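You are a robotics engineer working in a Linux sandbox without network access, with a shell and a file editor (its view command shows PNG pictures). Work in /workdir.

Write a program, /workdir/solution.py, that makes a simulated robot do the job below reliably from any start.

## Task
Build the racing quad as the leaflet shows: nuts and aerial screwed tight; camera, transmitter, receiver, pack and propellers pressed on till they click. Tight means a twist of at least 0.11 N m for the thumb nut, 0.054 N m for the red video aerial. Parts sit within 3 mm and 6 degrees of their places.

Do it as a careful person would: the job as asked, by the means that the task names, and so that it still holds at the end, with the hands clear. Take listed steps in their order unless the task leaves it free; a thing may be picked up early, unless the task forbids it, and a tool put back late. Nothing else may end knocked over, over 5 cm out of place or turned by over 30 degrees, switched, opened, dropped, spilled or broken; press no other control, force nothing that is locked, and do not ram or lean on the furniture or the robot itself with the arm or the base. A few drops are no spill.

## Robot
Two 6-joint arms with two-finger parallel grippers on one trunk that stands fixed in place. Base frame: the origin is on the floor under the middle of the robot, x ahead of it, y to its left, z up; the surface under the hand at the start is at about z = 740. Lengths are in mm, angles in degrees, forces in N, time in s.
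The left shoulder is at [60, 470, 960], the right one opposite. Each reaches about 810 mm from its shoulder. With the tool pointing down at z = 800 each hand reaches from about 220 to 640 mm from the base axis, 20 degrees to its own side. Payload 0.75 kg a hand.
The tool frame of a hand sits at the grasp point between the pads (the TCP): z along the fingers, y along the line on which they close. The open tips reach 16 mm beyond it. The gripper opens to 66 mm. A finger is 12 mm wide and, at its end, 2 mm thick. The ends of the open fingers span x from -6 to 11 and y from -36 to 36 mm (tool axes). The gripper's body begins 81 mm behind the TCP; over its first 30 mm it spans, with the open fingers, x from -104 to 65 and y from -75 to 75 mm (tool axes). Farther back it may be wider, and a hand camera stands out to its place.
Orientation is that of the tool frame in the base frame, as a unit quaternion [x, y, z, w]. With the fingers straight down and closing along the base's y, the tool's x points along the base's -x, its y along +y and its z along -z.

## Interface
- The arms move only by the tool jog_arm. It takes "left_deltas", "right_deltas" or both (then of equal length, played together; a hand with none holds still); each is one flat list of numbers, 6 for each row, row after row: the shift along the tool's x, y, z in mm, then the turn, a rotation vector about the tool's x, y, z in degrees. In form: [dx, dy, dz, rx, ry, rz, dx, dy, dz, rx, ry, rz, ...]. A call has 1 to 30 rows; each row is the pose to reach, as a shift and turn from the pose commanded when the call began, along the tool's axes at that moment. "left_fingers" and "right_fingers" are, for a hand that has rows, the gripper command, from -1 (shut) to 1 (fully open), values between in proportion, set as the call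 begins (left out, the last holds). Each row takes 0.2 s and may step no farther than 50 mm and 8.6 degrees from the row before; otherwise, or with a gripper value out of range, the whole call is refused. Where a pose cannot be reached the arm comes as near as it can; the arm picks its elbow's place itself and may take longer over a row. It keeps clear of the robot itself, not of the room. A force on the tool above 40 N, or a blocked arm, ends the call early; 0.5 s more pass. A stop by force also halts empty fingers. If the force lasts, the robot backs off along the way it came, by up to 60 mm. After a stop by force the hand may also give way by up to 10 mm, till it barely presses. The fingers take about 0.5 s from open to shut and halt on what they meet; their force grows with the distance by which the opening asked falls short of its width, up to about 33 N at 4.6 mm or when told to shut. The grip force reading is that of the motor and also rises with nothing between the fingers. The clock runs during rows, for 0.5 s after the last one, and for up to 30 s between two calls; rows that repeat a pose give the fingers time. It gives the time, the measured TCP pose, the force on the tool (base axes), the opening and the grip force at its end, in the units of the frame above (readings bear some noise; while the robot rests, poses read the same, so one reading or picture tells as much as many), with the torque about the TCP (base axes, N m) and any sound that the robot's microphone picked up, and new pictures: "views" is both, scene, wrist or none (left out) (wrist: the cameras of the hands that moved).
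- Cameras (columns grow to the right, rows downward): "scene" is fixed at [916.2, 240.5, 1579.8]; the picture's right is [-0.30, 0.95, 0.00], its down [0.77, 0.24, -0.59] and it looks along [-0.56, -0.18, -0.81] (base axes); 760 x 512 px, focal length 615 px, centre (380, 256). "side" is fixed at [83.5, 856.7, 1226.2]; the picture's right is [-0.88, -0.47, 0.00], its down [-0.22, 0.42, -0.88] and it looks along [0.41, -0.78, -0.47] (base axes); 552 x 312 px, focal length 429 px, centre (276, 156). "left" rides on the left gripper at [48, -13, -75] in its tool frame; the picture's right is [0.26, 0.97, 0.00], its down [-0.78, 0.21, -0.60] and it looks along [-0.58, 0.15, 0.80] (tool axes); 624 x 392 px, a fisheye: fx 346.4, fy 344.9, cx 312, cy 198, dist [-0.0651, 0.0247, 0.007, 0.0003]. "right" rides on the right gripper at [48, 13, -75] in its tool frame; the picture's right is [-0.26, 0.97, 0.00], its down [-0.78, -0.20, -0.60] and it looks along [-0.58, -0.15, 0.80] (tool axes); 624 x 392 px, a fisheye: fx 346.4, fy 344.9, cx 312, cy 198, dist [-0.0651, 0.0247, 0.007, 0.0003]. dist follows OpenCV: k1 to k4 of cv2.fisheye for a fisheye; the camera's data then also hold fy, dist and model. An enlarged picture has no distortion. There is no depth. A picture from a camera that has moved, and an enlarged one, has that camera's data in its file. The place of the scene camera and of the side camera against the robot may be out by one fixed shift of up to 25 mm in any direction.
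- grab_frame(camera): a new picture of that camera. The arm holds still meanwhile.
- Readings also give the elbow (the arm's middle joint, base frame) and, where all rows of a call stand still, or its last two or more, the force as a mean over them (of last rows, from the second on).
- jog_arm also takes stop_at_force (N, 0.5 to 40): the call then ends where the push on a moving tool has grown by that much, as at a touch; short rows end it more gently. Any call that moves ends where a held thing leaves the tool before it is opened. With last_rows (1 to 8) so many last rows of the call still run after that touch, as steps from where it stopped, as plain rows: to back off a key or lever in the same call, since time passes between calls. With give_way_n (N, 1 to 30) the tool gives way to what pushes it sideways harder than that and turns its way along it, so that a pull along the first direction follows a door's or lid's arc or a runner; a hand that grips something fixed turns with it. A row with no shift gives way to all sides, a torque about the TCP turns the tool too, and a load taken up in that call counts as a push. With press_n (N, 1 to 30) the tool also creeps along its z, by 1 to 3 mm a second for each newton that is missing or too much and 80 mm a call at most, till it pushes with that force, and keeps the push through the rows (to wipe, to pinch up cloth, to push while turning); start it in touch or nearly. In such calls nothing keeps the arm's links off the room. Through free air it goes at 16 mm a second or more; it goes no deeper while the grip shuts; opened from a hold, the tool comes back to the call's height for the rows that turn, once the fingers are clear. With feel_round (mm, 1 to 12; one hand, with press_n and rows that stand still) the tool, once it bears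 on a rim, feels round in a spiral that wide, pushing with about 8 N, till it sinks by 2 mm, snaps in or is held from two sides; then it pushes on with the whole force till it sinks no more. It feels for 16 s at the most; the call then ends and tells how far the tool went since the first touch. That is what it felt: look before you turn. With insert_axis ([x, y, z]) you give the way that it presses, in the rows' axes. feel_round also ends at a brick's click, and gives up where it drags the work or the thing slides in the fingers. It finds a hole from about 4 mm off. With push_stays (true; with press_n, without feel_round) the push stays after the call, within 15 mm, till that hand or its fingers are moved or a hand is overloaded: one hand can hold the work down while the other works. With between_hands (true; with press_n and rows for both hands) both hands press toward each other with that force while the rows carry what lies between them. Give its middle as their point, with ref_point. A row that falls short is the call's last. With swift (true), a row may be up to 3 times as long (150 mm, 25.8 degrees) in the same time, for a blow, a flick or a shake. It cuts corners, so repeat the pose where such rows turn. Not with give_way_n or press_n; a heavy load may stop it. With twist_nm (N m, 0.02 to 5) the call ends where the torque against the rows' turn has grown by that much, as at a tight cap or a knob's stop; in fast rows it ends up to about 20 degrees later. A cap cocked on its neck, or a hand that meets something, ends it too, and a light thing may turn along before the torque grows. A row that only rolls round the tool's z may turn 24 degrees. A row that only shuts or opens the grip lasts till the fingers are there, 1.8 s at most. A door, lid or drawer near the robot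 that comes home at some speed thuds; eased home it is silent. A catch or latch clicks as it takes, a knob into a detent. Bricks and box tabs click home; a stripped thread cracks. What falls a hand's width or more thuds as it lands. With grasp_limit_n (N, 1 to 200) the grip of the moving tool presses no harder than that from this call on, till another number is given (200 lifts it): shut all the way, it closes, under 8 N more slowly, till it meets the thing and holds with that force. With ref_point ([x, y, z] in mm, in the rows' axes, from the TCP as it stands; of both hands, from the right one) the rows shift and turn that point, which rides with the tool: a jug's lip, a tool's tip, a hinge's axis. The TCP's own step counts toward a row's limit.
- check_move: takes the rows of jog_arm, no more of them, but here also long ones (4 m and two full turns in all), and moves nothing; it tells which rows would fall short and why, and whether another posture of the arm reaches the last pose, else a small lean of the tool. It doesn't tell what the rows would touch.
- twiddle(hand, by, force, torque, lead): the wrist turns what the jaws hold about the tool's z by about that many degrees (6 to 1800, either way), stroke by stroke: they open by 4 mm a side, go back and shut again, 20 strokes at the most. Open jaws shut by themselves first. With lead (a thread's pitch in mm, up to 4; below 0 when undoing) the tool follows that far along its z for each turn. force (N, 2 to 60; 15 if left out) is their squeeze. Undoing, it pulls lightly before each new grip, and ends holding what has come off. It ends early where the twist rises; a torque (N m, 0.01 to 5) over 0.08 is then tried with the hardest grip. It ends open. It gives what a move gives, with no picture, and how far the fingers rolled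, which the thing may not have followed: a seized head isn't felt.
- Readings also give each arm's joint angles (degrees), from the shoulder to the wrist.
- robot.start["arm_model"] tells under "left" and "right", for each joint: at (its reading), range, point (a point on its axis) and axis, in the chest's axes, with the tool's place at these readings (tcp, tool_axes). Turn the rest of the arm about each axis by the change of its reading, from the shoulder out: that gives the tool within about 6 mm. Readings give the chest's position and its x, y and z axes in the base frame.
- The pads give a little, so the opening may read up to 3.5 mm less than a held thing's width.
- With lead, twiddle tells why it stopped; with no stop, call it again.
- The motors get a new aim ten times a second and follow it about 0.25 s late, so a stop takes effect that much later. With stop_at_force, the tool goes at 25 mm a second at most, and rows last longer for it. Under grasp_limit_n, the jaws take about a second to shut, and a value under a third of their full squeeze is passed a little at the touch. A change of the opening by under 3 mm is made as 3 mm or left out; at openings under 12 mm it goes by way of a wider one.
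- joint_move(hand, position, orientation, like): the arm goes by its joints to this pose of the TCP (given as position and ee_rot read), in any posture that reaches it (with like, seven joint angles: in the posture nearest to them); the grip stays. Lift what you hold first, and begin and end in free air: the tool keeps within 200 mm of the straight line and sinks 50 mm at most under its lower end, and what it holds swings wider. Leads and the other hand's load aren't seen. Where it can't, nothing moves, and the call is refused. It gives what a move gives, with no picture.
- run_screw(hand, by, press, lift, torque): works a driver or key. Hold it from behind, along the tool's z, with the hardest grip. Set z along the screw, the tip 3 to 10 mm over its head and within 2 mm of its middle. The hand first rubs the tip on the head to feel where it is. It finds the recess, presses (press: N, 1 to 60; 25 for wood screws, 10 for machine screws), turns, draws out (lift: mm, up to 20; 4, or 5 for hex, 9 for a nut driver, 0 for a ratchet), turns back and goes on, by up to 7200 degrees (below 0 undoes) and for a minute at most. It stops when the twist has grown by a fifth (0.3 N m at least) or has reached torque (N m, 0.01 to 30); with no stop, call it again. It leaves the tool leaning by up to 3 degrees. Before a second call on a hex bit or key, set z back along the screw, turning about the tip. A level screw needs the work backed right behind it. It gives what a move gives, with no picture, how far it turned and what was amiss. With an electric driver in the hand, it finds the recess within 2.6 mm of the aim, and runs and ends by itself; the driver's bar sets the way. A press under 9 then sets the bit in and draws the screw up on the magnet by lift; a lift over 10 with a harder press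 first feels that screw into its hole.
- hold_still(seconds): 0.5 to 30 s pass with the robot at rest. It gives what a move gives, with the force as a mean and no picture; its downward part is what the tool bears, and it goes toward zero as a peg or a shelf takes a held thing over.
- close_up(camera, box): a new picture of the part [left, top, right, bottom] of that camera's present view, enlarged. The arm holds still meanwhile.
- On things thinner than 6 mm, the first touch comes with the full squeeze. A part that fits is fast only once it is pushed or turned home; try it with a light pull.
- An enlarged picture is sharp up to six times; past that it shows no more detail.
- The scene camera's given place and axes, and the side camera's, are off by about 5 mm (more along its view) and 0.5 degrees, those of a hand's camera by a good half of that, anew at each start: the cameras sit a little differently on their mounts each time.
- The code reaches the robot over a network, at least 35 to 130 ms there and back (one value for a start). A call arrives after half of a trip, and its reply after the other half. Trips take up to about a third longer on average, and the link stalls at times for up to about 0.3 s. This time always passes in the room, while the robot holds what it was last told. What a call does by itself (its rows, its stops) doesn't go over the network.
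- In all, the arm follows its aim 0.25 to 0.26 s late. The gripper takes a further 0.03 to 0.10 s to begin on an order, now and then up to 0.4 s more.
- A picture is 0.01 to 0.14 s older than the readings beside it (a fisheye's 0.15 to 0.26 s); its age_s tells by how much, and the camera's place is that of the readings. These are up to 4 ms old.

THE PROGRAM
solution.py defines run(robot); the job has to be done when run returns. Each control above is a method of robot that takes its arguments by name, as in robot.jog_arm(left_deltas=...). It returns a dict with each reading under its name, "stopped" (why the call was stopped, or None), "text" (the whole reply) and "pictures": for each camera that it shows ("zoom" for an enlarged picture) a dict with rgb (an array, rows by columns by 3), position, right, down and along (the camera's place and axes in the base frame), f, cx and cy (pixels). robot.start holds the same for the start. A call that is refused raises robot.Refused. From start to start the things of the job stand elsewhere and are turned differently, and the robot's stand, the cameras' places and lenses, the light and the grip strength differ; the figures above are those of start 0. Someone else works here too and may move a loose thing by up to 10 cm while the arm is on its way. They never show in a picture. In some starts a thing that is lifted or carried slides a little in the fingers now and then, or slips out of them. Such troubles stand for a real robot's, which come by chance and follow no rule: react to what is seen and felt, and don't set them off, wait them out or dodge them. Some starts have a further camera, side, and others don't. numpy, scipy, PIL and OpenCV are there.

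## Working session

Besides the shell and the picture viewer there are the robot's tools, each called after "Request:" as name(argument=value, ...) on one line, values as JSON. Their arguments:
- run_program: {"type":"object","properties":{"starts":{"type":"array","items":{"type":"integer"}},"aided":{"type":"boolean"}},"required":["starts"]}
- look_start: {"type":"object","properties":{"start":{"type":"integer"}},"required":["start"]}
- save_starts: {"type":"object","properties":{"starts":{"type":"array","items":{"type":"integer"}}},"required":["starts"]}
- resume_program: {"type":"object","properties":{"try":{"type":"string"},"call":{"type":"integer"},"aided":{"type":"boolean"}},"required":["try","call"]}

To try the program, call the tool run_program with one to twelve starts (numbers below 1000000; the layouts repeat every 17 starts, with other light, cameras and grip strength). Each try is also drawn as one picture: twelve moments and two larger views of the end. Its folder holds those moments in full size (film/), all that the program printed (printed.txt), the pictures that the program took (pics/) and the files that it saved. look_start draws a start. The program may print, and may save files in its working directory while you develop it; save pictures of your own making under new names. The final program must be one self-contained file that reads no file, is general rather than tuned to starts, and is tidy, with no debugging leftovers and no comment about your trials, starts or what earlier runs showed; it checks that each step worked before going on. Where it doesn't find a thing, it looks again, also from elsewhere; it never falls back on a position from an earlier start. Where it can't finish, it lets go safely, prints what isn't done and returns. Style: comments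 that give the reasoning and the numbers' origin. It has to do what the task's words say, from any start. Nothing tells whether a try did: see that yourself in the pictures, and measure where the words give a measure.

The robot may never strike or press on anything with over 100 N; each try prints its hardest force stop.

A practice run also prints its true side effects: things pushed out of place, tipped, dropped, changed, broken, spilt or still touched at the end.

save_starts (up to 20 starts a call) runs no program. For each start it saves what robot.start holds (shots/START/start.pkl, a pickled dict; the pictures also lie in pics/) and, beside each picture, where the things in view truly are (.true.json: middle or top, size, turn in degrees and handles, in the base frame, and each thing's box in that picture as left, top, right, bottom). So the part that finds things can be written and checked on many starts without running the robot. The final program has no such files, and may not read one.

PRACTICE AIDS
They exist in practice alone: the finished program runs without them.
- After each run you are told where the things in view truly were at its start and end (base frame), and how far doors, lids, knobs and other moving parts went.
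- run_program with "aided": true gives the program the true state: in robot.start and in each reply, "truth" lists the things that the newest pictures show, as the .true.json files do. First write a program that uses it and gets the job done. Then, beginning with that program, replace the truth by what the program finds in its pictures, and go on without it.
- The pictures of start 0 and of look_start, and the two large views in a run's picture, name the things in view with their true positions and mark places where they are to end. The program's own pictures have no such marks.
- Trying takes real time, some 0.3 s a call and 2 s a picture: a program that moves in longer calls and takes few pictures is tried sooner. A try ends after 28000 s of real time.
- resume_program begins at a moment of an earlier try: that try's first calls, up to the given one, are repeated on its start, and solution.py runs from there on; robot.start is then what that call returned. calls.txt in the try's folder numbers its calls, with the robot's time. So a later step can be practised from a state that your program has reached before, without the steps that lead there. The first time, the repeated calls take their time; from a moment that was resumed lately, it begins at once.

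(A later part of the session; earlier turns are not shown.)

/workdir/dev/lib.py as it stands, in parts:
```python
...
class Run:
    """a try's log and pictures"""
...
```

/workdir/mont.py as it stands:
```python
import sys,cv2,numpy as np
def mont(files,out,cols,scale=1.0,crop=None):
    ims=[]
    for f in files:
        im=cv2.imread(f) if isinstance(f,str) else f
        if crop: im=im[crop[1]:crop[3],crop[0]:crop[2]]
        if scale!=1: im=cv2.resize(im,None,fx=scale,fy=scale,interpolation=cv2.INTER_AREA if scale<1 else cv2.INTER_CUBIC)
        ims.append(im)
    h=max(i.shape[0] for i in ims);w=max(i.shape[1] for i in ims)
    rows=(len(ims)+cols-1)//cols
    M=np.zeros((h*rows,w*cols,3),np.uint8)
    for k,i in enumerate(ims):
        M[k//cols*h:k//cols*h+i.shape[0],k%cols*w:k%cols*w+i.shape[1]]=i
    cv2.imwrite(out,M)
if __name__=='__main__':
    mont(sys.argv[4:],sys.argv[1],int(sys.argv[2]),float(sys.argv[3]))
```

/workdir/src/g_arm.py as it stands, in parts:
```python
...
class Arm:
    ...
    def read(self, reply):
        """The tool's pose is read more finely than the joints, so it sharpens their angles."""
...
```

Request:
run_program(starts=[0,9,6,13,7,15,5,2,1,3,10], aided=true)

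```text
start 0: the program ran to its end; ended at 2373 s after 1164 calls; force stops 0; side effects: none; picture: runs/020_start0/film.png
truly, at the start (base frame, mm): motor arm middle [392.0, 291.0, 765.0], turned 3.0 degrees; motor arm middle [404.0, 396.0, 768.0], turned -90.0 degrees; motor arm middle [446.0, 396.0, 768.0], turned -90.0 degrees; motor arm middle [488.0, 396.0, 768.0], turned -90.0 degrees; speed controller middle [317.0, 107.0, 750.0], turned 90.0 degrees; flight controller middle [519.0, 207.0, 753.0], turned -171.0 degrees; top plate middle [570.0, 404.0, 763.0], turned 0.0 degrees; nose camera middle [308.0, 428.0, 752.0], turned 158.0 degrees; video transmitter middle [370.0, 16.0, 760.0], turned 100.0 degrees; thumb nut middle [605.0, -14.0, 754.0], turned -64.0 degrees; thumb nut middle [316.0, -156.0, 745.0], turned 172.0 degrees; thumb nut middle [524.0, -279.0, 754.0], turned -149.0 degrees; thumb nut middle [594.0, 180.0, 754.0], turned 27.0 degrees; satellite receiver middle [616.0, 58.0, 755.0], turned -68.0 degrees; yellow race pack middle [523.0, -15.0, 762.0], turned -173.0 degrees; red video aerial middle [560.0, -170.0, 786.0], turned -90.0 degrees
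truly, at the end (base frame, mm): motor arm middle [393.0, 291.0, 765.0], turned 3.0 degrees; motor arm middle [404.0, 396.0, 768.0], turned -90.0 degrees; motor arm middle [446.0, 396.0, 768.0], turned -90.0 degrees; motor arm middle [488.0, 396.0, 768.0], turned -90.0 degrees; speed controller middle [315.0, 107.0, 750.0], turned 90.0 degrees; flight controller middle [519.0, 207.0, 753.0], turned -171.0 degrees; top plate middle [476.0, 96.0, 805.0], turned -89.0 degrees; nose camera middle [308.0, 428.0, 752.0], turned 158.0 degrees; video transmitter middle [552.0, 102.0, 772.0], turned -89.0 degrees; thumb nut middle [605.0, -14.0, 754.0], turned -64.0 degrees; thumb nut middle [316.0, -156.0, 745.0], turned 172.0 degrees; thumb nut middle [524.0, -279.0, 754.0], turned -149.0 degrees; thumb nut middle [594.0, 180.0, 754.0], turned 27.0 degrees; satellite receiver middle [427.0, 96.0, 809.0], turned 0.0 degrees; yellow race pack middle [486.0, 97.0, 818.0], turned -89.0 degrees; red video aerial middle [560.0, -170.0, 786.0], turned -90.0 degrees
layout 0
missing []
transmitter True ('left', 15.0, False) 52
transmitter True ('right', 11.9, False) 76
transmitter True ('left', 5.0, True) 100
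[345] heard: snap
transmitter OK True clicks 1
top plate True ('left', 0.2, True) 351
top plate OK True clicks 1
receiver True ('left', 11.5, True) 420
[468] heard: snap
receiver OK True clicks 2
pack True ('left', 4.8, True) 479
pack True ('left', 0.2, True) 550
pack True ('left', 0.2, True) 694
pack True ('left', 0.5, True) 762
pack True ('left', 0.2, True) 882
pack True ('left', 1.0, True) 907
pack True ('left', 0.8, True) 1048
pack True ('left', 0.8, True) 1096
pack FAILED False clicks 2
cpu 97 MB 392

start 9: the program ran to its end; ended at 2910 s after 1333 calls; force stops 0; side effects: none; picture: runs/020_start9/film.png
truly, at the start (base frame, mm): motor arm middle [362.0, 178.0, 754.0], turned 107.0 degrees; motor arm middle [454.0, 246.0, 768.0], turned -90.0 degrees; motor arm middle [496.0, 246.0, 768.0], turned -90.0 degrees; motor arm middle [538.0, 246.0, 768.0], turned -90.0 degrees; speed controller middle [492.0, 61.0, 753.0], turned -176.0 degrees; flight controller middle [551.0, 141.0, 753.0], turned -91.0 degrees; top plate middle [620.0, 254.0, 763.0], turned 0.0 degrees; nose camera middle [367.0, -108.0, 755.0], turned 147.0 degrees; video transmitter middle [565.0, 334.0, 760.0], turned 67.0 degrees; thumb nut middle [521.0, -199.0, 754.0], turned -142.0 degrees; thumb nut middle [616.0, -351.0, 754.0], turned -91.0 degrees; thumb nut middle [448.0, -162.0, 754.0], turned -54.0 degrees; thumb nut middle [368.0, -406.0, 745.0], turned 88.0 degrees; satellite receiver middle [643.0, 98.0, 755.0], turned -117.0 degrees; yellow race pack middle [367.0, -27.0, 758.0], turned 0.0 degrees; red video aerial middle [610.0, -320.0, 786.0], turned -90.0 degrees
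truly, at the end (base frame, mm): motor arm middle [361.0, 178.0, 754.0], turned 106.0 degrees; motor arm middle [454.0, 246.0, 768.0], turned -90.0 degrees; motor arm middle [496.0, 246.0, 768.0], turned -90.0 degrees; motor arm middle [538.0, 246.0, 768.0], turned -90.0 degrees; speed controller middle [492.0, 61.0, 753.0], turned -176.0 degrees; flight controller middle [551.0, 141.0, 753.0], turned -91.0 degrees; top plate middle [530.0, -49.0, 793.0], turned -92.0 degrees; nose camera middle [366.0, -109.0, 749.0], turned -35.0 degrees; video transmitter middle [602.0, -53.0, 771.0], turned -93.0 degrees; thumb nut middle [521.0, -199.0, 754.0], turned -142.0 degrees; thumb nut middle [616.0, -351.0, 754.0], turned -91.0 degrees; thumb nut middle [448.0, -162.0, 754.0], turned -54.0 degrees; thumb nut middle [368.0, -406.0, 745.0], turned 88.0 degrees; satellite receiver middle [480.0, -47.0, 797.0], turned 178.0 degrees; yellow race pack middle [497.0, -253.0, 766.0], turned 21.0 degrees; red video aerial middle [606.0, -53.0, 813.0], turned -93.0 degrees
layout 9
missing []
transmitter True ('left', 20.2, False) 53
transmitter True ('right', 17.0, False) 75
transmitter True ('right', 10.3, True) 97
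[131] heard: snap
transmitter OK True clicks 1
top plate True ('left', 5.3, False) 139
top plate True ('right', 1.6, True) 158
top plate OK True clicks 1
receiver True ('left', 12.3, False) 207
receiver True ('right', 4.7, True) 229
[315] heard: snap
receiver OK True clicks 2
pack True ('right', 4.7, True) 326
pack True ('right', 4.8, False) 343
pack True None 375
pack True None 383
pack True None 391
pack True None 399
pack True None 407
pack True None 415
pack FAILED False clicks 2
aerial True ('right', 1.7, True) 425
aerial True ('right', 1.7, True) 511
aerial True ('right', 1.6, True) 525
aerial True ('right', 1.7, True) 539
[586] heard: pop
aerial OK False clicks 1
cpu 106 MB 396

start 6: the program ran to its end; ended at 2767 s after 1126 calls; force stops 0; side effects: quad frame on the floor; quad vtx on the floor; picture: runs/020_start6/film.png
truly, at the start (base frame, mm): motor arm middle [312.0, 196.0, 768.0], turned -90.0 degrees; motor arm middle [354.0, 196.0, 768.0], turned -90.0 degrees; motor arm middle [396.0, 196.0, 768.0], turned -90.0 degrees; motor arm middle [438.0, 196.0, 768.0], turned -90.0 degrees; speed controller middle [290.0, -106.0, 753.0], turned -150.0 degrees; flight controller middle [339.0, 16.0, 753.0], turned -107.0 degrees; top plate middle [520.0, 204.0, 763.0], turned 0.0 degrees; nose camera middle [269.0, 31.0, 753.0], turned 180.0 degrees; video transmitter middle [489.0, 35.0, 760.0], turned -66.0 degrees; thumb nut middle [546.0, -184.0, 754.0], turned 53.0 degrees; thumb nut middle [460.0, -215.0, 754.0], turned 166.0 degrees; thumb nut middle [267.0, -337.0, 745.0], turned 18.0 degrees; thumb nut middle [484.0, -484.0, 754.0], turned 23.0 degrees; satellite receiver middle [557.0, 81.0, 755.0], turned 177.0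 degrees; yellow race pack middle [409.0, -268.0, 762.0], turned 90.0 degrees; red video aerial middle [510.0, -370.0, 786.0], turned -90.0 degrees
truly, at the end (base frame, mm): motor arm middle [312.0, 196.0, 768.0], turned -90.0 degrees; motor arm middle [354.0, 196.0, 768.0], turned -90.0 degrees; motor arm middle [396.0, 196.0, 768.0], turned -90.0 degrees; motor arm middle [438.0, 196.0, 768.0], turned -90.0 degrees; speed controller middle [290.0, -106.0, 753.0], turned -150.0 degrees; flight controller middle [339.0, 16.0, 753.0], turned -107.0 degrees; top plate middle [429.0, -100.0, 755.0], turned -90.0 degrees; nose camera middle [269.0, 31.0, 753.0], turned -180.0 degrees; video transmitter middle [150.0, -556.0, 23.0], turned 16.0 degrees; thumb nut middle [546.0, -184.0, 754.0], turned 53.0 degrees; thumb nut middle [460.0, -215.0, 754.0], turned 166.0 degrees; thumb nut middle [266.0, -337.0, 745.0], turned 18.0 degrees; thumb nut middle [484.0, -484.0, 754.0], turned 23.0 degrees; satellite receiver middle [557.0, 81.0, 755.0], turned 177.0 degrees; yellow race pack middle [409.0, -268.0, 762.0], turned 90.0 degrees; red video aerial middle [509.0, -101.0, 786.0], turned -151.0 degrees
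layout 6
missing []
transmitter True ('right', 9.8, False) 102
transmitter True ('right', 2.7, True) 125
[226] heard: snap
[229] STOPPED stopped in row 4 (right hand): the held thing left the tool; the commanded pose is now the
transmitter OK True clicks 1
top plate True ('left', 3.9, False) 234
top plate True ('right', 0.8, True) 253
[255] heard: thud, thud, thud
top plate True ('right', 2.1, True) 266
top plate True None 351
top plate True None 359
top plate True None 367
top plate True None 375
top plate True None 383
top plate True None 391
top plate FAILED False clicks 1
aerial True ('right', 0.2, True) 401
aerial True None 515
top plate False None 601
top plate False None 605
top plate False None 609
top plate False None 613
top plate False None 617
top plate False None 621
top plate False None 625
top plate False None 629
top plate False None 865
top plate False None 869
top plate False None 873
top plate False None 877
top plate False None 881
top plate False None 885
top plate False None 889
top plate False None 893
aerial FAILED False clicks 1
cpu 532 MB 406

start 13: the program ran to its end; ended at 3385 s after 1584 calls; force stops 0; side effects: none; picture: runs/020_start13/film.png
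truly, at the start (base frame, mm): motor arm middle [356.0, 271.0, 768.0], turned 86.0 degrees; motor arm middle [404.0, 246.0, 768.0], turned -90.0 degrees; motor arm middle [446.0, 246.0, 768.0], turned -90.0 degrees; motor arm middle [488.0, 246.0, 768.0], turned -90.0 degrees; speed controller middle [316.0, -21.0, 750.0], turned 121.0 degrees; flight controller middle [453.0, 148.0, 753.0], turned 77.0 degrees; top plate middle [570.0, 254.0, 763.0], turned 0.0 degrees; nose camera middle [578.0, 91.0, 758.0], turned -111.0 degrees; video transmitter middle [510.0, 354.0, 749.0], turned 174.0 degrees; thumb nut middle [524.0, 23.0, 754.0], turned -32.0 degrees; thumb nut middle [485.0, -161.0, 754.0], turned -33.0 degrees; thumb nut middle [346.0, 48.0, 754.0], turned -114.0 degrees; thumb nut middle [354.0, -130.0, 754.0], turned -73.0 degrees; satellite receiver middle [434.0, 86.0, 755.0], turned -100.0 degrees; yellow race pack middle [547.0, -169.0, 762.0], turned -139.0 degrees; red video aerial middle [560.0, -320.0, 786.0], turned -90.0 degrees
truly, at the end (base frame, mm): motor arm middle [356.0, 271.0, 768.0], turned 86.0 degrees; motor arm middle [404.0, 246.0, 768.0], turned -90.0 degrees; motor arm middle [446.0, 246.0, 768.0], turned -90.0 degrees; motor arm middle [488.0, 246.0, 768.0], turned -90.0 degrees; speed controller middle [312.0, -20.0, 749.0], turned 125.0 degrees; flight controller middle [453.0, 148.0, 753.0], turned 77.0 degrees; top plate middle [480.0, -50.0, 793.0], turned -92.0 degrees; nose camera middle [579.0, 91.0, 758.0], turned -111.0 degrees; video transmitter middle [560.0, -53.0, 779.0], turned 88.0 degrees; thumb nut middle [524.0, 23.0, 754.0], turned -32.0 degrees; thumb nut middle [485.0, -161.0, 754.0], turned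 -33.0 degrees; thumb nut middle [346.0, 48.0, 754.0], turned -114.0 degrees; thumb nut middle [354.0, -130.0, 754.0], turned -73.0 degrees; satellite receiver middle [430.0, -48.0, 797.0], turned -93.0 degrees; yellow race pack middle [489.0, -51.0, 803.0], turned -92.0 degrees; red video aerial middle [536.0, -52.0, 813.0], turned 163.0 degrees
layout 13
missing []
transmitter True ('left', 17.4, False) 103
transmitter True ('left', 13.1, False) 126
transmitter True ('right', 6.2, True) 144
[179] heard: snap
transmitter OK True clicks 1
top plate True ('left', 3.9, False) 187
top plate True ('right', 0.8, True) 206
top plate OK True clicks 1
receiver True ('left', 6.8, True) 253
[286] heard: snap
receiver OK True clicks 2
pack True ('right', 0.3, True) 302
pack True ('right', 0.6, True) 491
pack True ('right', 0.8, True) 656
[729] heard: snap
pack OK True clicks 3
aerial True ('right', 1.3, True) 742
aerial True None 905
aerial True None 915
aerial True None 925
aerial True None 935
aerial True ('right', 6.3, True) 945
[988] heard: pop
aerial True ('right', 5.5, True) 1452
aerial FAILED False clicks 2
cpu 151 MB 421

start 7: the program ran to its end; ended at 1398 s after 581 calls; force stops 0; side effects: none; picture: runs/020_start7/film.png
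truly, at the start (base frame, mm): motor arm middle [304.0, 239.0, 759.0], turned -148.0 degrees; motor arm middle [303.0, 107.0, 765.0], turned 118.0 degrees; motor arm middle [396.0, 246.0, 768.0], turned -90.0 degrees; motor arm middle [438.0, 246.0, 768.0], turned -90.0 degrees; speed controller middle [280.0, -113.0, 753.0], turned 85.0 degrees; flight controller middle [396.0, 80.0, 753.0], turned -111.0 degrees; top plate middle [520.0, 255.0, 763.0], turned 0.0 degrees; nose camera middle [461.0, 67.0, 758.0], turned 167.0 degrees; video transmitter middle [480.0, -229.0, 760.0], turned -170.0 degrees; thumb nut middle [437.0, -223.0, 754.0], turned -159.0 degrees; thumb nut middle [485.0, -453.0, 746.0], turned 2.0 degrees; thumb nut middle [480.0, -188.0, 754.0], turned -116.0 degrees; thumb nut middle [538.0, -215.0, 754.0], turned -94.0 degrees; satellite receiver middle [559.0, 104.0, 755.0], turned -58.0 degrees; yellow race pack middle [266.0, -299.0, 758.0], turned 177.0 degrees; red video aerial middle [510.0, -320.0, 786.0], turned -90.0 degrees
truly, at the end (base frame, mm): motor arm middle [304.0, 239.0, 759.0], turned -148.0 degrees; motor arm middle [303.0, 107.0, 765.0], turned 118.0 degrees; motor arm middle [396.0, 246.0, 768.0], turned -90.0 degrees; motor arm middle [438.0, 246.0, 768.0], turned -90.0 degrees; speed controller middle [280.0, -113.0, 753.0], turned 85.0 degrees; flight controller middle [396.0, 80.0, 753.0], turned -111.0 degrees; top plate middle [429.0, -50.0, 793.0], turned -90.0 degrees; nose camera middle [461.0, 67.0, 758.0], turned 167.0 degrees; video transmitter middle [480.0, -229.0, 760.0], turned -170.0 degrees; thumb nut middle [437.0, -223.0, 754.0], turned -159.0 degrees; thumb nut middle [485.0, -453.0,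 746.0], turned 2.0 degrees; thumb nut middle [480.0, -188.0, 754.0], turned -116.0 degrees; thumb nut middle [375.0, -29.0, 795.0], turned 10.0 degrees; satellite receiver middle [559.0, 104.0, 755.0], turned -58.0 degrees; yellow race pack middle [266.0, -299.0, 758.0], turned 178.0 degrees; red video aerial middle [510.0, -320.0, 786.0], turned -90.0 degrees
layout 7
missing []
top plate True ('left', 2.4, True) 99
top plate OK True clicks 0
thumb nut True ('right', 0.2, True) 166
[340] STOPPED stopped in row 13 (right hand): the held thing left the tool; the commanded pose is now th
thumb nut OK False clicks 0
thumb nut True ('right', 0.2, True) 390
thumb nut True ('right', 0.2, True) 403
thumb nut True ('right', 0.2, True) 415
thumb nut True ('right', 0.2, True) 427
thumb nut True ('right', 0.2, True) 440
thumb nut True ('right', 0.2, True) 452
thumb nut True ('right', 0.2, True) 465
thumb nut True ('right', 0.2, True) 477
thumb nut FAILED False clicks 0
thumb nut True ('right', 0.3, True) 490
thumb nut True ('right', 0.2, True) 502
thumb nut True ('right', 0.3, True) 515
thumb nut True ('right', 0.2, True) 528
thumb nut True ('right', 0.2, True) 540
thumb nut True ('right', 0.2, True) 552
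thumb nut True ('right', 0.2, True) 564
thumb nut True ('right', 0.2, True) 576
thumb nut FAILED False clicks 0
cpu 109 MB 342

start 15: the program ran to its end; ended at 2081 s after 882 calls; force stops 0; side effects: none; picture: runs/020_start15/film.png
truly, at the start (base frame, mm): motor arm middle [381.0, -2.0, 762.0], turned 60.0 degrees; motor arm middle [400.0, 329.0, 762.0], turned -107.0 degrees; motor arm middle [496.0, 246.0, 768.0], turned -90.0 degrees; motor arm middle [538.0, 246.0, 768.0], turned -90.0 degrees; speed controller middle [409.0, 115.0, 753.0], turned -162.0 degrees; flight controller middle [652.0, 110.0, 753.0], turned -133.0 degrees; top plate middle [620.0, 254.0, 763.0], turned 0.0 degrees; nose camera middle [595.0, 90.0, 758.0], turned -118.0 degrees; video transmitter middle [508.0, 58.0, 760.0], turned -74.0 degrees; thumb nut middle [469.0, -242.0, 754.0], turned -163.0 degrees; thumb nut middle [369.0, -107.0, 745.0], turned -46.0 degrees; thumb nut middle [371.0, -220.0, 745.0], turned -146.0 degrees; thumb nut middle [575.0, -424.0, 754.0], turned -63.0 degrees; satellite receiver middle [371.0, 236.0, 752.0], turned 29.0 degrees; yellow race pack middle [602.0, -220.0, 762.0], turned 28.0 degrees; red video aerial middle [610.0, -320.0, 786.0], turned -90.0 degrees
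truly, at the end (base frame, mm): motor arm middle [379.0, -1.0, 761.0], turned 58.0 degrees; motor arm middle [400.0, 331.0, 762.0], turned -107.0 degrees; motor arm middle [496.0, 246.0, 768.0], turned -90.0 degrees; motor arm middle [538.0, 246.0, 768.0], turned -90.0 degrees; speed controller middle [409.0, 116.0, 753.0], turned -162.0 degrees; flight controller middle [652.0, 110.0, 753.0], turned -133.0 degrees; top plate middle [529.0, -49.0, 793.0], turned -89.0 degrees; nose camera middle [595.0, 91.0, 758.0], turned -118.0 degrees; video transmitter middle [507.0, 59.0, 760.0], turned -74.0 degrees; thumb nut middle [476.0, -28.0, 795.0], turned -114.0 degrees; thumb nut middle [584.0, -28.0, 796.0], turned -50.0 degrees; thumb nut middle [371.0, -220.0, 745.0], turned -146.0 degrees; thumb nut middle [584.0, -70.0, 799.0], turned 168.0 degrees; satellite receiver middle [367.0, 235.0, 751.0], turned 21.0 degrees; yellow race pack middle [600.0, -220.0, 762.0], turned 27.0 degrees; red video aerial middle [608.0, -320.0, 786.0], turned -90.0 degrees
layout 15
missing []
top plate True ('left', 8.5, False) 51
top plate True ('right', 0.8, True) 74
top plate OK True clicks 0
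thumb nut True ('right', 0.6, True) 139
thumb nut OK False clicks 0
thumb nut True ('right', 4.0, True) 459
thumb nut OK False clicks 0
thumb nut True ('right', 4.0, True) 595
thumb nut OK False clicks 0
cpu 69 MB 332

start 5: the program ran to its end; ended at 2291 s after 998 calls; force stops 0; side effects: none; picture: runs/020_start5/film.png
truly, at the start (base frame, mm): motor arm middle [316.0, 328.0, 756.0], turned 94.0 degrees; motor arm middle [531.0, 217.0, 765.0], turned -77.0 degrees; motor arm middle [446.0, 346.0, 768.0], turned -90.0 degrees; motor arm middle [488.0, 346.0, 768.0], turned -90.0 degrees; speed controller middle [318.0, 232.0, 752.0], turned 93.0 degrees; flight controller middle [458.0, 197.0, 753.0], turned 69.0 degrees; top plate middle [353.0, 225.0, 763.0], turned -88.0 degrees; nose camera middle [319.0, 167.0, 754.0], turned -179.0 degrees; video transmitter middle [608.0, 136.0, 760.0], turned 38.0 degrees; thumb nut middle [594.0, 23.0, 754.0], turned -133.0 degrees; thumb nut middle [398.0, -156.0, 754.0], turned -173.0 degrees; thumb nut middle [382.0, 178.0, 754.0], turned 57.0 degrees; thumb nut middle [559.0, -305.0, 754.0], turned -106.0 degrees; satellite receiver middle [594.0, -42.0, 755.0], turned 8.0 degrees; yellow race pack middle [483.0, -103.0, 762.0], turned -59.0 degrees; red video aerial middle [560.0, -220.0, 786.0], turned -90.0 degrees
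truly, at the end (base frame, mm): motor arm middle [316.0, 328.0, 756.0], turned 94.0 degrees; motor arm middle [531.0, 217.0, 765.0], turned -77.0 degrees; motor arm middle [446.0, 346.0, 768.0], turned -90.0 degrees; motor arm middle [488.0, 346.0, 768.0], turned -90.0 degrees; speed controller middle [315.0, 232.0, 750.0], turned 91.0 degrees; flight controller middle [458.0, 197.0, 753.0], turned 69.0 degrees; top plate middle [480.0, 50.0, 793.0], turned -93.0 degrees; nose camera middle [317.0, 167.0, 753.0], turned 180.0 degrees; video transmitter middle [609.0, 136.0, 760.0], turned 38.0 degrees; thumb nut middle [594.0, 23.0, 754.0], turned -133.0 degrees; thumb nut middle [535.0, 69.0, 795.0], turned -11.0 degrees; thumb nut middle [427.0, 73.0, 795.0], turned -27.0 degrees; thumb nut middle [533.0, 27.0, 795.0], turned 154.0 degrees; satellite receiver middle [594.0, -42.0, 755.0], turned 8.0 degrees; yellow race pack middle [483.0, -104.0, 762.0], turned -59.0 degrees; red video aerial middle [560.0, -220.0, 786.0], turned -90.0 degrees
layout 5
missing ['speed controller']
top plate True ('left', 0.2, True) 99
top plate OK True clicks 0
thumb nut True ('left', 0.2, True) 164
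thumb nut OK False clicks 0
thumb nut True ('right', 4.1, True) 330
thumb nut True ('left', 2.2, True) 363
thumb nut OK False clicks 0
thumb nut True ('right', 5.5, False) 706
thumb nut True ('left', 2.4, True) 726
[893] STOPPED stopped in row 4 (left hand): the held thing left the tool; the commanded pose is now the 
thumb nut OK False clicks 0
cpu 118 MB 374

start 2: the program ran to its end; ended at 1922 s after 743 calls; force stops 0; side effects: none; picture: runs/020_start2/film.png
truly, at the start (base frame, mm): motor arm middle [604.0, 375.0, 761.0], turned 174.0 degrees; motor arm middle [354.0, 296.0, 768.0], turned -90.0 degrees; motor arm middle [396.0, 296.0, 768.0], turned -90.0 degrees; motor arm middle [438.0, 296.0, 768.0], turned -90.0 degrees; speed controller middle [274.0, 45.0, 751.0], turned 84.0 degrees; flight controller middle [509.0, 243.0, 753.0], turned -177.0 degrees; top plate middle [476.0, 111.0, 755.0], turned 80.0 degrees; nose camera middle [307.0, 361.0, 758.0], turned 140.0 degrees; video transmitter middle [269.0, 239.0, 751.0], turned 137.0 degrees; thumb nut middle [393.0, -155.0, 754.0], turned 70.0 degrees; thumb nut middle [287.0, -100.0, 754.0], turned 77.0 degrees; thumb nut middle [472.0, -404.0, 745.0], turned -149.0 degrees; thumb nut middle [561.0, 31.0, 754.0], turned -101.0 degrees; satellite receiver middle [398.0, 197.0, 755.0], turned -166.0 degrees; yellow race pack middle [504.0, -139.0, 762.0], turned -100.0 degrees; red video aerial middle [510.0, -270.0, 786.0], turned -90.0 degrees
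truly, at the end (base frame, mm): motor arm middle [604.0, 375.0, 761.0], turned 174.0 degrees; motor arm middle [354.0, 296.0, 768.0], turned -90.0 degrees; motor arm middle [396.0, 296.0, 768.0], turned -90.0 degrees; motor arm middle [438.0, 296.0, 768.0], turned -90.0 degrees; speed controller middle [282.0, 61.0, 753.0], turned 79.0 degrees; flight controller middle [509.0, 243.0, 753.0], turned -177.0 degrees; top plate middle [330.0, 38.0, 799.0], turned 84.0 degrees; nose camera middle [307.0, 361.0, 758.0], turned 140.0 degrees; video transmitter middle [269.0, 239.0, 751.0], turned 137.0 degrees; thumb nut middle [481.0, 11.0, 754.0], turned 50.0 degrees; thumb nut middle [381.0, 11.0, 797.0], turned 23.0 degrees; thumb nut middle [443.0, -402.0, 746.0], turned -104.0 degrees; thumb nut middle [561.0, 31.0, 754.0], turned -101.0 degrees; satellite receiver middle [398.0, 197.0, 755.0], turned -166.0 degrees; yellow race pack middle [504.0, -139.0, 762.0], turned -100.0 degrees; red video aerial middle [510.0, -270.0, 786.0], turned -90.0 degrees
layout 2
missing []
top plate True ('left', 1.3, True) 51
top plate OK True clicks 0
thumb nut True ('right', 0.2, True) 100
[218] STOPPED stopped in row 4 (right hand): the held thing left the tool; the commanded pose is now the
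[241] STOPPED stopped in row 28 (right hand): the held thing left the tool; the commanded pose is now th
thumb nut True ('left', 0.6, True) 281
thumb nut True None 344
thumb nut True None 352
thumb nut True None 360
thumb nut True None 368
thumb nut True None 376
thumb nut FAILED False clicks 0
thumb nut True ('right', 2.4, True) 385
thumb nut True None 416
thumb nut True None 424
thumb nut True None 432
thumb nut True None 440
thumb nut True None 448
thumb nut True None 456
thumb nut True None 464
thumb nut FAILED False clicks 0
thumb nut True ('right', 2.6, True) 472
thumb nut FAILED False clicks 0
cpu 261 MB 361

start 1: the program ran to its end; ended at 1853 s after 825 calls; force stops 0; side effects: none; picture: runs/020_start1/film.png
truly, at the start (base frame, mm): motor arm middle [412.0, 196.0, 768.0], turned -90.0 degrees; motor arm middle [454.0, 196.0, 768.0], turned -90.0 degrees; motor arm middle [496.0, 196.0, 768.0], turned -90.0 degrees; motor arm middle [538.0, 196.0, 768.0], turned -90.0 degrees; speed controller middle [428.0, 80.0, 753.0], turned -90.0 degrees; flight controller middle [589.0, 10.0, 753.0], turned -18.0 degrees; top plate middle [408.0, 56.0, 763.0], turned 97.0 degrees; nose camera middle [512.0, 17.0, 758.0], turned -121.0 degrees; video transmitter middle [395.0, -202.0, 760.0], turned 148.0 degrees; thumb nut middle [381.0, -62.0, 754.0], turned 13.0 degrees; thumb nut middle [582.0, -218.0, 754.0], turned -130.0 degrees; thumb nut middle [620.0, -419.0, 754.0], turned -51.0 degrees; thumb nut middle [552.0, -232.0, 754.0], turned -172.0 degrees; satellite receiver middle [616.0, 68.0, 755.0], turned 59.0 degrees; yellow race pack middle [510.0, -299.0, 762.0], turned 6.0 degrees; red video aerial middle [610.0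, -370.0, 786.0], turned -90.0 degrees
truly, at the end (base frame, mm): motor arm middle [479.0, -49.0, 768.0], turned 134.0 degrees; motor arm middle [480.0, -152.0, 768.0], turned -134.0 degrees; motor arm middle [583.0, -150.0, 768.0], turned -43.0 degrees; motor arm middle [579.0, -48.0, 768.0], turned 47.0 degrees; speed controller middle [428.0, 80.0, 753.0], turned -90.0 degrees; flight controller middle [522.0, 85.0, 753.0], turned 30.0 degrees; top plate middle [410.0, 52.0, 762.0], turned 92.0 degrees; nose camera middle [512.0, 17.0, 758.0], turned -121.0 degrees; video transmitter middle [395.0, -202.0, 760.0], turned 148.0 degrees; thumb nut middle [381.0, -62.0, 754.0], turned 13.0 degrees; thumb nut middle [582.0, -218.0, 754.0], turned -130.0 degrees; thumb nut middle [620.0, -419.0, 754.0], turned -51.0 degrees; thumb nut middle [552.0, -232.0, 754.0], turned -172.0 degrees; satellite receiver middle [616.0, 68.0, 755.0], turned 59.0 degrees; yellow race pack middle [510.0, -299.0, 762.0], turned 6.0 degrees; red video aerial middle [610.0, -370.0, 786.0], turned -90.0 degrees
layout 1
missing ['speed controller']
flight controller False ('left', 1.8, True) 126
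motor arm True ('left', 4.7, False) 145
motor arm True ('right', 1.0, True) 164
motor arm OK True clicks 0
motor arm True ('left', 3.6, True) 227
motor arm True ('right', 3.4, True) 274
motor arm OK True clicks 0
motor arm True ('left', 9.6, False) 345
motor arm True ('right', 4.4, True) 365
motor arm True ('right', 4.5, True) 378
motor arm OK True clicks 0
motor arm True ('left', 19.6, False) 431
motor arm True ('right', 14.4, True) 451
motor arm OK True clicks 0
purple propeller True ('right', 0.2, True) 493
[536] heard: snap
purple propeller OK True clicks 1
green propeller True ('right', 0.6, True) 547
[612] heard: snap
[613] heard: pop
[628] heard: snap
green propeller OK True clicks 2
green propeller True ('right', 1.3, True) 638
[701] heard: snap
green propeller OK True clicks 3
purple propeller True ('right', 5.6, True) 711
purple propeller True ('right', 8.2, True) 748
[802] heard: snap
[803] heard: pop
[822] heard: snap
purple propeller OK True clicks 4
cpu 179 MB 376

start 3: the program ran to its end; ended at 1546 s after 686 calls; force stops 0; side effects: none; picture: runs/020_start3/film.png
truly, at the start (base frame, mm): motor arm middle [290.0, 305.0, 750.0], turned -90.0 degrees; motor arm middle [404.0, 246.0, 768.0], turned -90.0 degrees; motor arm middle [446.0, 246.0, 768.0], turned -90.0 degrees; motor arm middle [488.0, 246.0, 768.0], turned -90.0 degrees; speed controller middle [505.0, 64.0, 753.0], turned -53.0 degrees; flight controller middle [612.0, 50.0, 753.0], turned 115.0 degrees; top plate middle [570.0, 254.0, 763.0], turned 0.0 degrees; nose camera middle [329.0, -108.0, 758.0], turned -171.0 degrees; video transmitter middle [434.0, 140.0, 760.0], turned -96.0 degrees; thumb nut middle [493.0, -231.0, 754.0], turned -16.0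 degrees; thumb nut middle [371.0, -120.0, 754.0], turned -134.0 degrees; thumb nut middle [331.0, -3.0, 754.0], turned 49.0 degrees; thumb nut middle [497.0, -188.0, 754.0], turned 100.0 degrees; satellite receiver middle [508.0, 160.0, 755.0], turned -166.0 degrees; yellow race pack middle [613.0, -132.0, 762.0], turned 175.0 degrees; red video aerial middle [560.0, -320.0, 786.0], turned -90.0 degrees
truly, at the end (base frame, mm): motor arm middle [531.0, 1.0, 768.0], turned 44.0 degrees; motor arm middle [531.0, -100.0, 768.0], turned -44.0 degrees; motor arm middle [430.0, 2.0, 768.0], turned 133.0 degrees; motor arm middle [429.0, -101.0, 768.0], turned -134.0 degrees; speed controller middle [505.0, 64.0, 753.0], turned -53.0 degrees; flight controller middle [612.0, 50.0, 753.0], turned 115.0 degrees; top plate middle [570.0, 254.0, 763.0], turned 0.0 degrees; nose camera middle [329.0, -108.0, 758.0], turned -171.0 degrees; video transmitter middle [434.0, 140.0, 760.0], turned -96.0 degrees; thumb nut middle [493.0, -231.0, 754.0], turned -16.0 degrees; thumb nut middle [437.0, -268.0, 754.0], turned -132.0 degrees; thumb nut middle [331.0, -3.0, 754.0], turned 49.0 degrees; thumb nut middle [497.0, -188.0, 754.0], turned 100.0 degrees; satellite receiver middle [508.0, 160.0, 755.0], turned -166.0 degrees; yellow race pack middle [612.0, -132.0, 762.0], turned 175.0 degrees; red video aerial middle [560.0, -320.0, 786.0], turned -90.0 degrees
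layout 3
missing []
flight controller False None 53
flight controller False None 59
flight controller False None 65
flight controller False None 71
flight controller False None 77
flight controller False None 83
flight controller False None 89
flight controller False None 95
thumb nut False ('right', 0.1, True) 100
motor arm True ('left', 4.3, False) 121
motor arm True ('right', 1.0, True) 140
motor arm OK True clicks 0
motor arm True ('left', 1.1, True) 174
motor arm OK True clicks 0
motor arm True ('left', 7.1, False) 219
motor arm True ('right', 3.8, True) 238
motor arm OK True clicks 0
motor arm True ('left', 16.4, False) 300
motor arm True ('left', 5.4, True) 319
motor arm OK True clicks 0
purple propeller True ('right', 0.2, True) 369
[415] heard: snap
purple propeller OK True clicks 1
green propeller True ('right', 0.6, True) 425
[475] heard: snap
green propeller OK True clicks 2
green propeller True ('right', 0.6, True) 485
[535] heard: snap
green propeller OK True clicks 3
purple propeller True ('right', 4.5, True) 545
purple propeller True ('right', 6.3, False) 574
purple propeller True ('left', 5.7, True) 597
[683] heard: snap
purple propeller OK True clicks 4
cpu 108 MB 335

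start 10: the program ran to its end; ended at 1317 s after 591 calls; force stops 0; side effects: none; picture: runs/020_start10/film.png
truly, at the start (base frame, mm): motor arm middle [362.0, 396.0, 768.0], turned -90.0 degrees; motor arm middle [404.0, 396.0, 768.0], turned -90.0 degrees; motor arm middle [446.0, 396.0, 768.0], turned -90.0 degrees; motor arm middle [488.0, 396.0, 768.0], turned -90.0 degrees; speed controller middle [378.0, 280.0, 753.0], turned -90.0 degrees; flight controller middle [329.0, 9.0, 751.0], turned -29.0 degrees; top plate middle [446.0, 231.0, 759.0], turned 14.0 degrees; nose camera middle [618.0, 271.0, 758.0], turned -28.0 degrees; video transmitter middle [430.0, -85.0, 760.0], turned -10.0 degrees; thumb nut middle [565.0, 22.0, 754.0], turned 87.0 degrees; thumb nut middle [342.0, 96.0, 754.0], turned -65.0 degrees; thumb nut middle [366.0, 165.0, 754.0], turned -127.0 degrees; thumb nut middle [490.0, -123.0, 754.0], turned 29.0 degrees; satellite receiver middle [531.0, 247.0, 755.0], turned -102.0 degrees; yellow race pack middle [596.0, -30.0, 762.0], turned -72.0 degrees; red video aerial middle [560.0, -170.0, 786.0], turned -90.0 degrees
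truly, at the end (base frame, mm): motor arm middle [430.0, 151.0, 768.0], turned 135.0 degrees; motor arm middle [430.0, 49.0, 768.0], turned -134.0 degrees; motor arm middle [531.0, 151.0, 768.0], turned 44.0 degrees; motor arm middle [532.0, 50.0, 768.0], turned -43.0 degrees; speed controller middle [378.0, 280.0, 753.0], turned -90.0 degrees; flight controller middle [328.0, 9.0, 751.0], turned -27.0 degrees; top plate middle [533.0, 308.0, 755.0], turned 110.0 degrees; nose camera middle [618.0, 271.0, 758.0], turned -28.0 degrees; video transmitter middle [430.0, -85.0, 760.0], turned -10.0 degrees; thumb nut middle [435.0, 274.0, 754.0], turned 97.0 degrees; thumb nut middle [342.0, 96.0, 754.0], turned -65.0 degrees; thumb nut middle [448.0, 294.0, 754.0], turned -124.0 degrees; thumb nut middle [490.0, -123.0, 754.0], turned 28.0 degrees; satellite receiver middle [531.0, 247.0, 755.0], turned -102.0 degrees; yellow race pack middle [595.0, -31.0, 762.0], turned -72.0 degrees; red video aerial middle [559.0, -170.0, 786.0], turned -90.0 degrees
layout 10
missing []
top plate False ('left', 0.2, True) 51
thumb nut False ('left', 4.7, True) 71
thumb nut False ('left', 0.1, True) 90
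motor arm True ('left', 0.7, True) 110
motor arm OK True clicks 0
motor arm True ('left', 1.1, True) 146
motor arm OK True clicks 0
motor arm True ('left', 5.9, True) 193
motor arm OK True clicks 0
motor arm True ('left', 0.9, True) 231
motor arm True ('left', 1.0, True) 243
motor arm OK True clicks 0
purple propeller True ('right', 0.7, True) 293
[327] heard: snap
purple propeller OK True clicks 1
green propeller True ('right', 7.5, False) 340
green propeller True ('left', 2.7, True) 360
[415] heard: snap
green propeller OK True clicks 2
green propeller True ('right', 4.6, True) 427
[473] heard: snap
green propeller OK True clicks 3
purple propeller True ('right', 6.7, False) 485
purple propeller True ('left', 0.4, True) 507
[588] heard: snap
purple propeller OK True clicks 4
cpu 75 MB 332
```

```bash
cd /workdir; pkill -f memlog.sh; awk 'NR%18==0' /tmp/mem.log | head -40; sort -k3 -n /tmp/mem.log | head -2
```

```text
awk: fatal: cannot open file `/tmp/mem.log' for reading: No such file or directory
sort: cannot read: /tmp/mem.log: No such file or directory
```

```bash
cd /workdir && python3 dev/show.py 020_start6 195 262; python3 - <<'EOF'
exec(open('/workdir/dev/lib.py').read())
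R=Run('020_start6')
for s in R.sends:
    if 221<=s['n']<=234: print(s['n'],s['by'],s['tool'][:3,3],s['tool'][:3,2],s['width'],s['force'],s['t'])
for c in R.calls:
    if c['n'] in (228,229): print(c['r']['text'][:900]);print({k:v for k,v in c['kw'].items() if 'deltas' not in k})
EOF
```

```text
204 weigh q=0.66 kind=transmitter ih=[125.7 -126.1 -6.3 4.9 -0.6 25.2]
204 aim misses=[-0.78 0.61 -0.69 0.91 0.72 0.71] tries=2
215 weigh q=0.66 kind=transmitter ih=[125.7 -126.1 -6.3 4.9 -0.6 25.2]
215 aim misses=[1.07 0.11 -0.01 1.13 0.16 0.09] tries=3
222 weigh q=0.66 kind=transmitter ih=[125.7 -126.1 -6.3 4.9 -0.6 25.1]
222 aim misses=[0.37 0.08 -0.66 0.43 0.14 0.67] tries=4
224 weigh q=0.67 kind=transmitter ih=[125.7 -126.6 -6.0 4.9 -0.6 24.9]
224 engage misses=[0.33 0.4 1.29 0.52 0.58 1.34] reading=1.96 force=[-3.3 -2.7 4.5]
225 press force=6 read=[-1.07 -1.15 14.12] heard=None at=[493.09 -98.51 771.31]
226 press force=12 read=[-0.18 -0.11 15.19] heard=snap at=[492.7 -98.53 770.81]
236 hover q=0.85 off=[-0.0 0.0 0.0 0.2 0.11 0.58]
242 grip width=39.8 expected=41.2
244 weigh q=0.76 kind=top plate ih=[0.1 179.7 -0.2 5.8 0.2 21.4]
246 weigh q=0.74 kind=top plate ih=[0.2 179.7 -0.6 5.8 0.3 21.4]
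256 hover q=0.85 off=[0.0 0.0 0.0 -0.04 -0.07 0.42]
262 sight q=0.15 off=[-0.01 -0.0 0.0 0.11 0.46 0.57]
221 settle [493.13 -97.08 792.41] [-0.03  0.08 -1.  ] 20.8 [-0.7 -0.9  0.3] 521.2
223 creep [492.4  -97.22 784.68] [-0.03  0.07 -1.  ] 20.8 [-3.3 -2.7  4.5] 523.4
225 press [493.43 -96.89 783.46] [-0.03  0.07 -1.  ] 20.8 [-1.07 -1.15 14.12] 525.4
226 press [493.01 -96.9  782.95] [-0.03  0.07 -1.  ] 20.8 [-0.18 -0.11 15.19] 527.1
227 press [493.29 -96.4  782.91] [-0.03  0.07 -1.  ] 20.8 [-2.3 -2.   2.1] 528.3
228 fingers [492.87 -96.28 781.41] [-0.03  0.07 -1.  ] 27.2 [-1.68 -1.5   1.7 ] 529.7
229 follow [492.12 -97.04 804.13] [-0.04  0.06 -1.  ] 25.4 [ 0.4  0.3 -2.5] 531.0
230 follow [ 296.72 -432.47 1038.7 ] [ 0.    0.01 -1.  ] 25.4 [ 2.1  0.4 -0.8] 535.3
231 follow [460.62 241.9  874.07] [ 0.07 -0.49 -0.87] 65.8 [-1.89  0.82  0.25] 539.1
233 follow [547.08 271.01 862.79] [-0.31 -0.78 -0.54] 65.8 [-3.3   0.23  0.72] 544.1
time_s: 529.7
left_position: [310.3, 431.5, 1036.9]
left_ee_rot: [-0.012, 1.0, -0.004, 0.012]
left_ft_force: [0.2, -0.2, -1.0]
left_mean force: [-0.24, 0.25, 0.19]
left_torque: [0.02, 0.02, -0.02]
left_grip_width: 65.8
left_grip_force: 0.2
left_joint angles: [8.6, -20.8, 0.0, 115.5, 0.2, 83.8, 9.9]
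left_elbow: [9.9, 478.0, 1262.0]
right_position: [507.0, -99.8, 778.1]
right_ee_rot: [0.71, -0.704, -0.017, 0.014]
right_ft_force: [-1.9, -1.7, 0.8]
right_mean force: [-1.68, -1.5, 1.7]
right_torque: [0.0, -0.06, -0.04]
right_grip_width: 27.2
right_grip_force: 9.7
right_joint angles: [39.0, 62.8, 0.0, 40.0, 1.8, 79.0, -51.9]
right_elbow: [288.0, -285.0, 1043.9]
right joints allow a turn about the tool's z of: [220.0, -120.0]
chest position: [-0.1, 0.1, 960.0]
chest axes: [[1.0, 0.0, 0.0], [0.0, 1.0, 0.0], [0.0, 0.0, 1.0]]
{'right_fingers': -0.23636363636363633}
time_s: 531.0
left_position: [310.3, 431.5, 1036.9]
left_ee_rot: [-0.012, 1.0, -0.004, 0.012]
left_ft_force: [0.1, 0.6, 0.8]
left_torque: [-0.01, 0.0, -0.01]
left_grip_width: 65.8
left_grip_force: 0.1
left_joint angles: [8.6, -20.8, 0.0, 115.5, 0.2, 83.8, 9.9]
left_elbow: [9.9, 478.0, 1262.0]
right_position: [506.4, -100.5, 800.9]
right_ee_rot: [0.707, -0.706, -0.019, 0.019]
right_ft_force: [0.4, 0.3, -2.5]
right_torque: [0.05, -0.07, 0.04]
right_grip_width: 25.4
right_grip_force: 3.1
right_joint angles: [38.9, 61.6, 0.0, 38.0, 1.9, 82.9, -51.4]
right_elbow: [287.0, -286.3, 1050.1]
right joints allow a turn about the tool's z of: [220.0, -120.0]
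chest position: [-0.1, 0.1, 960.0]
chest axes: [[1.0, 0.0, 0.0], [0.0, 1.0, 0.0], [0.0, 0.0, 1.0]]
stopped in row 4 (right hand): the held thing left the tool; the commanded pose is now the measured one
{}
```

```bash
cd /workdir; for d in runs/020_start{13,10,9,7}; do echo $d; ls -l --time-style=+%T $d/ | grep ckpt | awk '{print $6,$7}' | sort -t_ -k2 -n | tr '\n' ' '; echo; ls -l --time-style=+%T $d/pics/*_zoom.png | awk 'NR%25==1{print $6,$7}' | sed 's/runs.*pics.//' | tr '\n' ' '; echo; done; ls runs/020_start13 | head -20; head -3 runs/020_start13/calls.txt
```

```text
runs/020_start13
06:08:14 ckpt_97.pkl 06:12:56 ckpt_182.pkl 06:16:29 ckpt_244.pkl 06:19:04 ckpt_289.pkl 06:58:56 ckpt_732.pkl 07:54:35 ckpt_1582.pkl 
00:00:00 006_zoom.png 00:00:00 073_zoom.png 00:00:00 112_zoom.png 00:00:00 1509_zoom.png 00:00:00 1605_zoom.png 00:00:00 240_zoom.png 00:00:00 339_zoom.png 00:00:00 494_zoom.png 00:00:00 634_zoom.png 00:00:00 755_zoom.png 00:00:00 905_zoom.png 00:00:00 995_zoom.png 
runs/020_start10
06:03:12 ckpt_46.pkl 06:08:57 ckpt_142.pkl 06:11:17 ckpt_189.pkl 06:13:21 ckpt_227.pkl 06:16:15 ckpt_284.pkl 06:18:56 ckpt_330.pkl 06:25:10 ckpt_417.pkl 06:29:16 ckpt_475.pkl 06:35:33 ckpt_590.pkl 
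00:00:00 006_zoom.png 00:00:00 088_zoom.png 00:00:00 202_zoom.png 00:00:00 284_zoom.png 00:00:00 394_zoom.png 00:00:00 527_zoom.png 
runs/020_start9
06:02:43 ckpt_46.pkl 06:07:40 ckpt_134.pkl 06:11:13 ckpt_198.pkl 06:18:16 ckpt_318.pkl 06:22:57 ckpt_415.pkl 07:28:45 ckpt_1332.pkl 
00:00:00 006_zoom.png 00:00:00 083_zoom.png 00:00:00 1352_zoom.png 00:00:00 240_zoom.png 00:00:00 362_zoom.png 00:00:00 431_zoom.png 00:00:00 510_zoom.png 00:00:00 594_zoom.png 
runs/020_start7
06:06:08 ckpt_95.pkl 06:09:30 ckpt_156.pkl 06:26:27 ckpt_382.pkl 06:30:44 ckpt_482.pkl 06:34:36 ckpt_580.pkl 
00:00:00 006_zoom.png 00:00:00 074_zoom.png 00:00:00 158_zoom.png 00:00:00 371_zoom.png 00:00:00 444_zoom.png 00:00:00 509_zoom.png 00:00:00 574_zoom.png 
calls.txt
ckpt_1582.pkl
ckpt_182.pkl
ckpt_244.pkl
ckpt_289.pkl
ckpt_732.pkl
ckpt_97.pkl
film
film.png
log.pkl
pics
printed.txt
solution.py
1 3.3 s jog_arm
2 6.1 s jog_arm
3 7.6 s jog_arm
```

```bash
cd /workdir && ls runs/020_start6/film; python3 - <<'EOF'
exec(open('/workdir/dev/lib.py').read())
R=Run('020_start6')
print([p['n'] for p in R.pics if 200<p['n']<270])
for c in R.calls:
    if 226<=c['n']<=256: print(c['n'],c['name'],c['r'].get('time_s'),c['r'].get('right_grip_width'),c['r'].get('right_grip_force'),c['r'].get('right_ft_force'),[(t['name'][:9],t['centre']) for t in c['r'].get('truth',[]) if t['name'][:5] in('video','quad ')])
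EOF
python3 dev/show.py 020_start6 r 222 224
```

```text
00_0s.png
01_56s.png
02_154s.png
03_275s.png
04_426s.png
05_656s.png
06_1010s.png
07_1260s.png
08_1553s.png
09_1917s.png
10_2361s.png
11_2767s.png
[204, 215, 222, 224, 232, 234, 236, 244, 246, 251, 253, 256, 260, 262, 264, 266, 269]
226 jog_arm 527.1 20.8 33.3 [0.8, 0.5, 16.1] [('video tra', [503.0, -101.0, 772.0])]
227 jog_arm 528.3 20.8 33.3 [-2.3, -2.0, 2.1] [('video tra', [503.0, -101.0, 772.0])]
228 jog_arm 529.7 27.2 9.7 [-1.9, -1.7, 0.8] [('video tra', [502.0, -101.0, 772.0])]
229 jog_arm 531.0 25.4 3.1 [0.4, 0.3, -2.5] [('video tra', [500.0, -101.0, 792.0])]
230 jog_arm 535.3 25.4 4.4 [2.1, 0.4, -0.8] [('video tra', [305.0, -430.0, 1024.0])]
231 jog_arm 539.1 25.4 4.4 [2.3, 0.9, -0.1] [('video tra', [305.0, -430.0, 1023.0])]
232 close_up None None None None [('video tra', [305.0, -430.0, 1023.0])]
233 jog_arm 544.1 25.4 3.9 [1.0, 0.5, 0.1] [('video tra', [304.0, -431.0, 1023.0])]
234 close_up None None None None [('video tra', [304.0, -431.0, 1023.0])]
235 jog_arm 549.7 25.4 4.4 [0.9, -0.2, -0.6] [('video tra', [304.0, -431.0, 1023.0])]
236 close_up None None None None [('video tra', [304.0, -431.0, 1023.0])]
237 jog_arm 552.6 25.4 4.0 [1.7, 0.3, -0.5] [('video tra', [304.0, -431.0, 1023.0])]
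238 jog_arm 554.4 25.4 4.3 [0.4, 0.9, -0.8] [('video tra', [304.0, -431.0, 1023.0])]
239 jog_arm 557.1 25.4 4.3 [1.2, -0.4, 0.2] [('video tra', [304.0, -431.0, 1023.0])]
240 jog_arm 558.9 25.4 4.3 [0.3, 0.2, -1.2] [('video tra', [303.0, -431.0, 1023.0])]
241 jog_arm 561.6 25.4 3.6 [1.0, 0.4, -1.1] [('video tra', [303.0, -431.0, 1023.0])]
242 jog_arm 563.0 25.4 4.0 [0.6, -0.4, -1.3] [('video tra', [303.0, -431.0, 1023.0])]
243 jog_arm 565.2 25.4 4.6 [0.6, -0.4, -0.9] [('video tra', [303.0, -431.0, 1023.0])]
244 close_up None None None None [('video tra', [303.0, -431.0, 1023.0])]
245 jog_arm 569.6 25.4 4.0 [0.9, 1.2, -0.8] [('video tra', [303.0, -431.0, 1023.0])]
246 close_up None None None None [('video tra', [303.0, -431.0, 1023.0])]
247 jog_arm 572.5 25.4 4.4 [1.4, -0.1, -0.2] [('video tra', [303.0, -431.0, 1023.0])]
248 jog_arm 573.9 25.4 4.5 [-0.1, 0.1, -1.4] [('video tra', [303.0, -431.0, 1023.0])]
249 jog_arm 576.2 25.4 4.2 [1.1, 0.1, -1.2] [('video tra', [303.0, -431.0, 1023.0])]
250 jog_arm 579.1 25.4 4.2 [0.3, 0.5, -0.7] [('video tra', [303.0, -431.0, 1023.0])]
251 close_up None None None None [('video tra', [303.0, -431.0, 1023.0])]
252 jog_arm 582.9 25.4 3.2 [0.6, -0.4, -0.9] [('video tra', [303.0, -431.0, 1024.0])]
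253 close_up None None None None [('video tra', [303.0, -431.0, 1024.0])]
254 jog_arm 587.8 25.4 4.1 [0.3, -0.5, -1.0] [('video tra', [303.0, -431.0, 1024.0])]
255 jog_arm 593.1 51.5 0.1 [-3.5, -3.5, 1.1] [('video tra', [150.0, -556.0, 23.0])]
256 close_up None None None None [('video tra', [150.0, -556.0, 23.0])]
```

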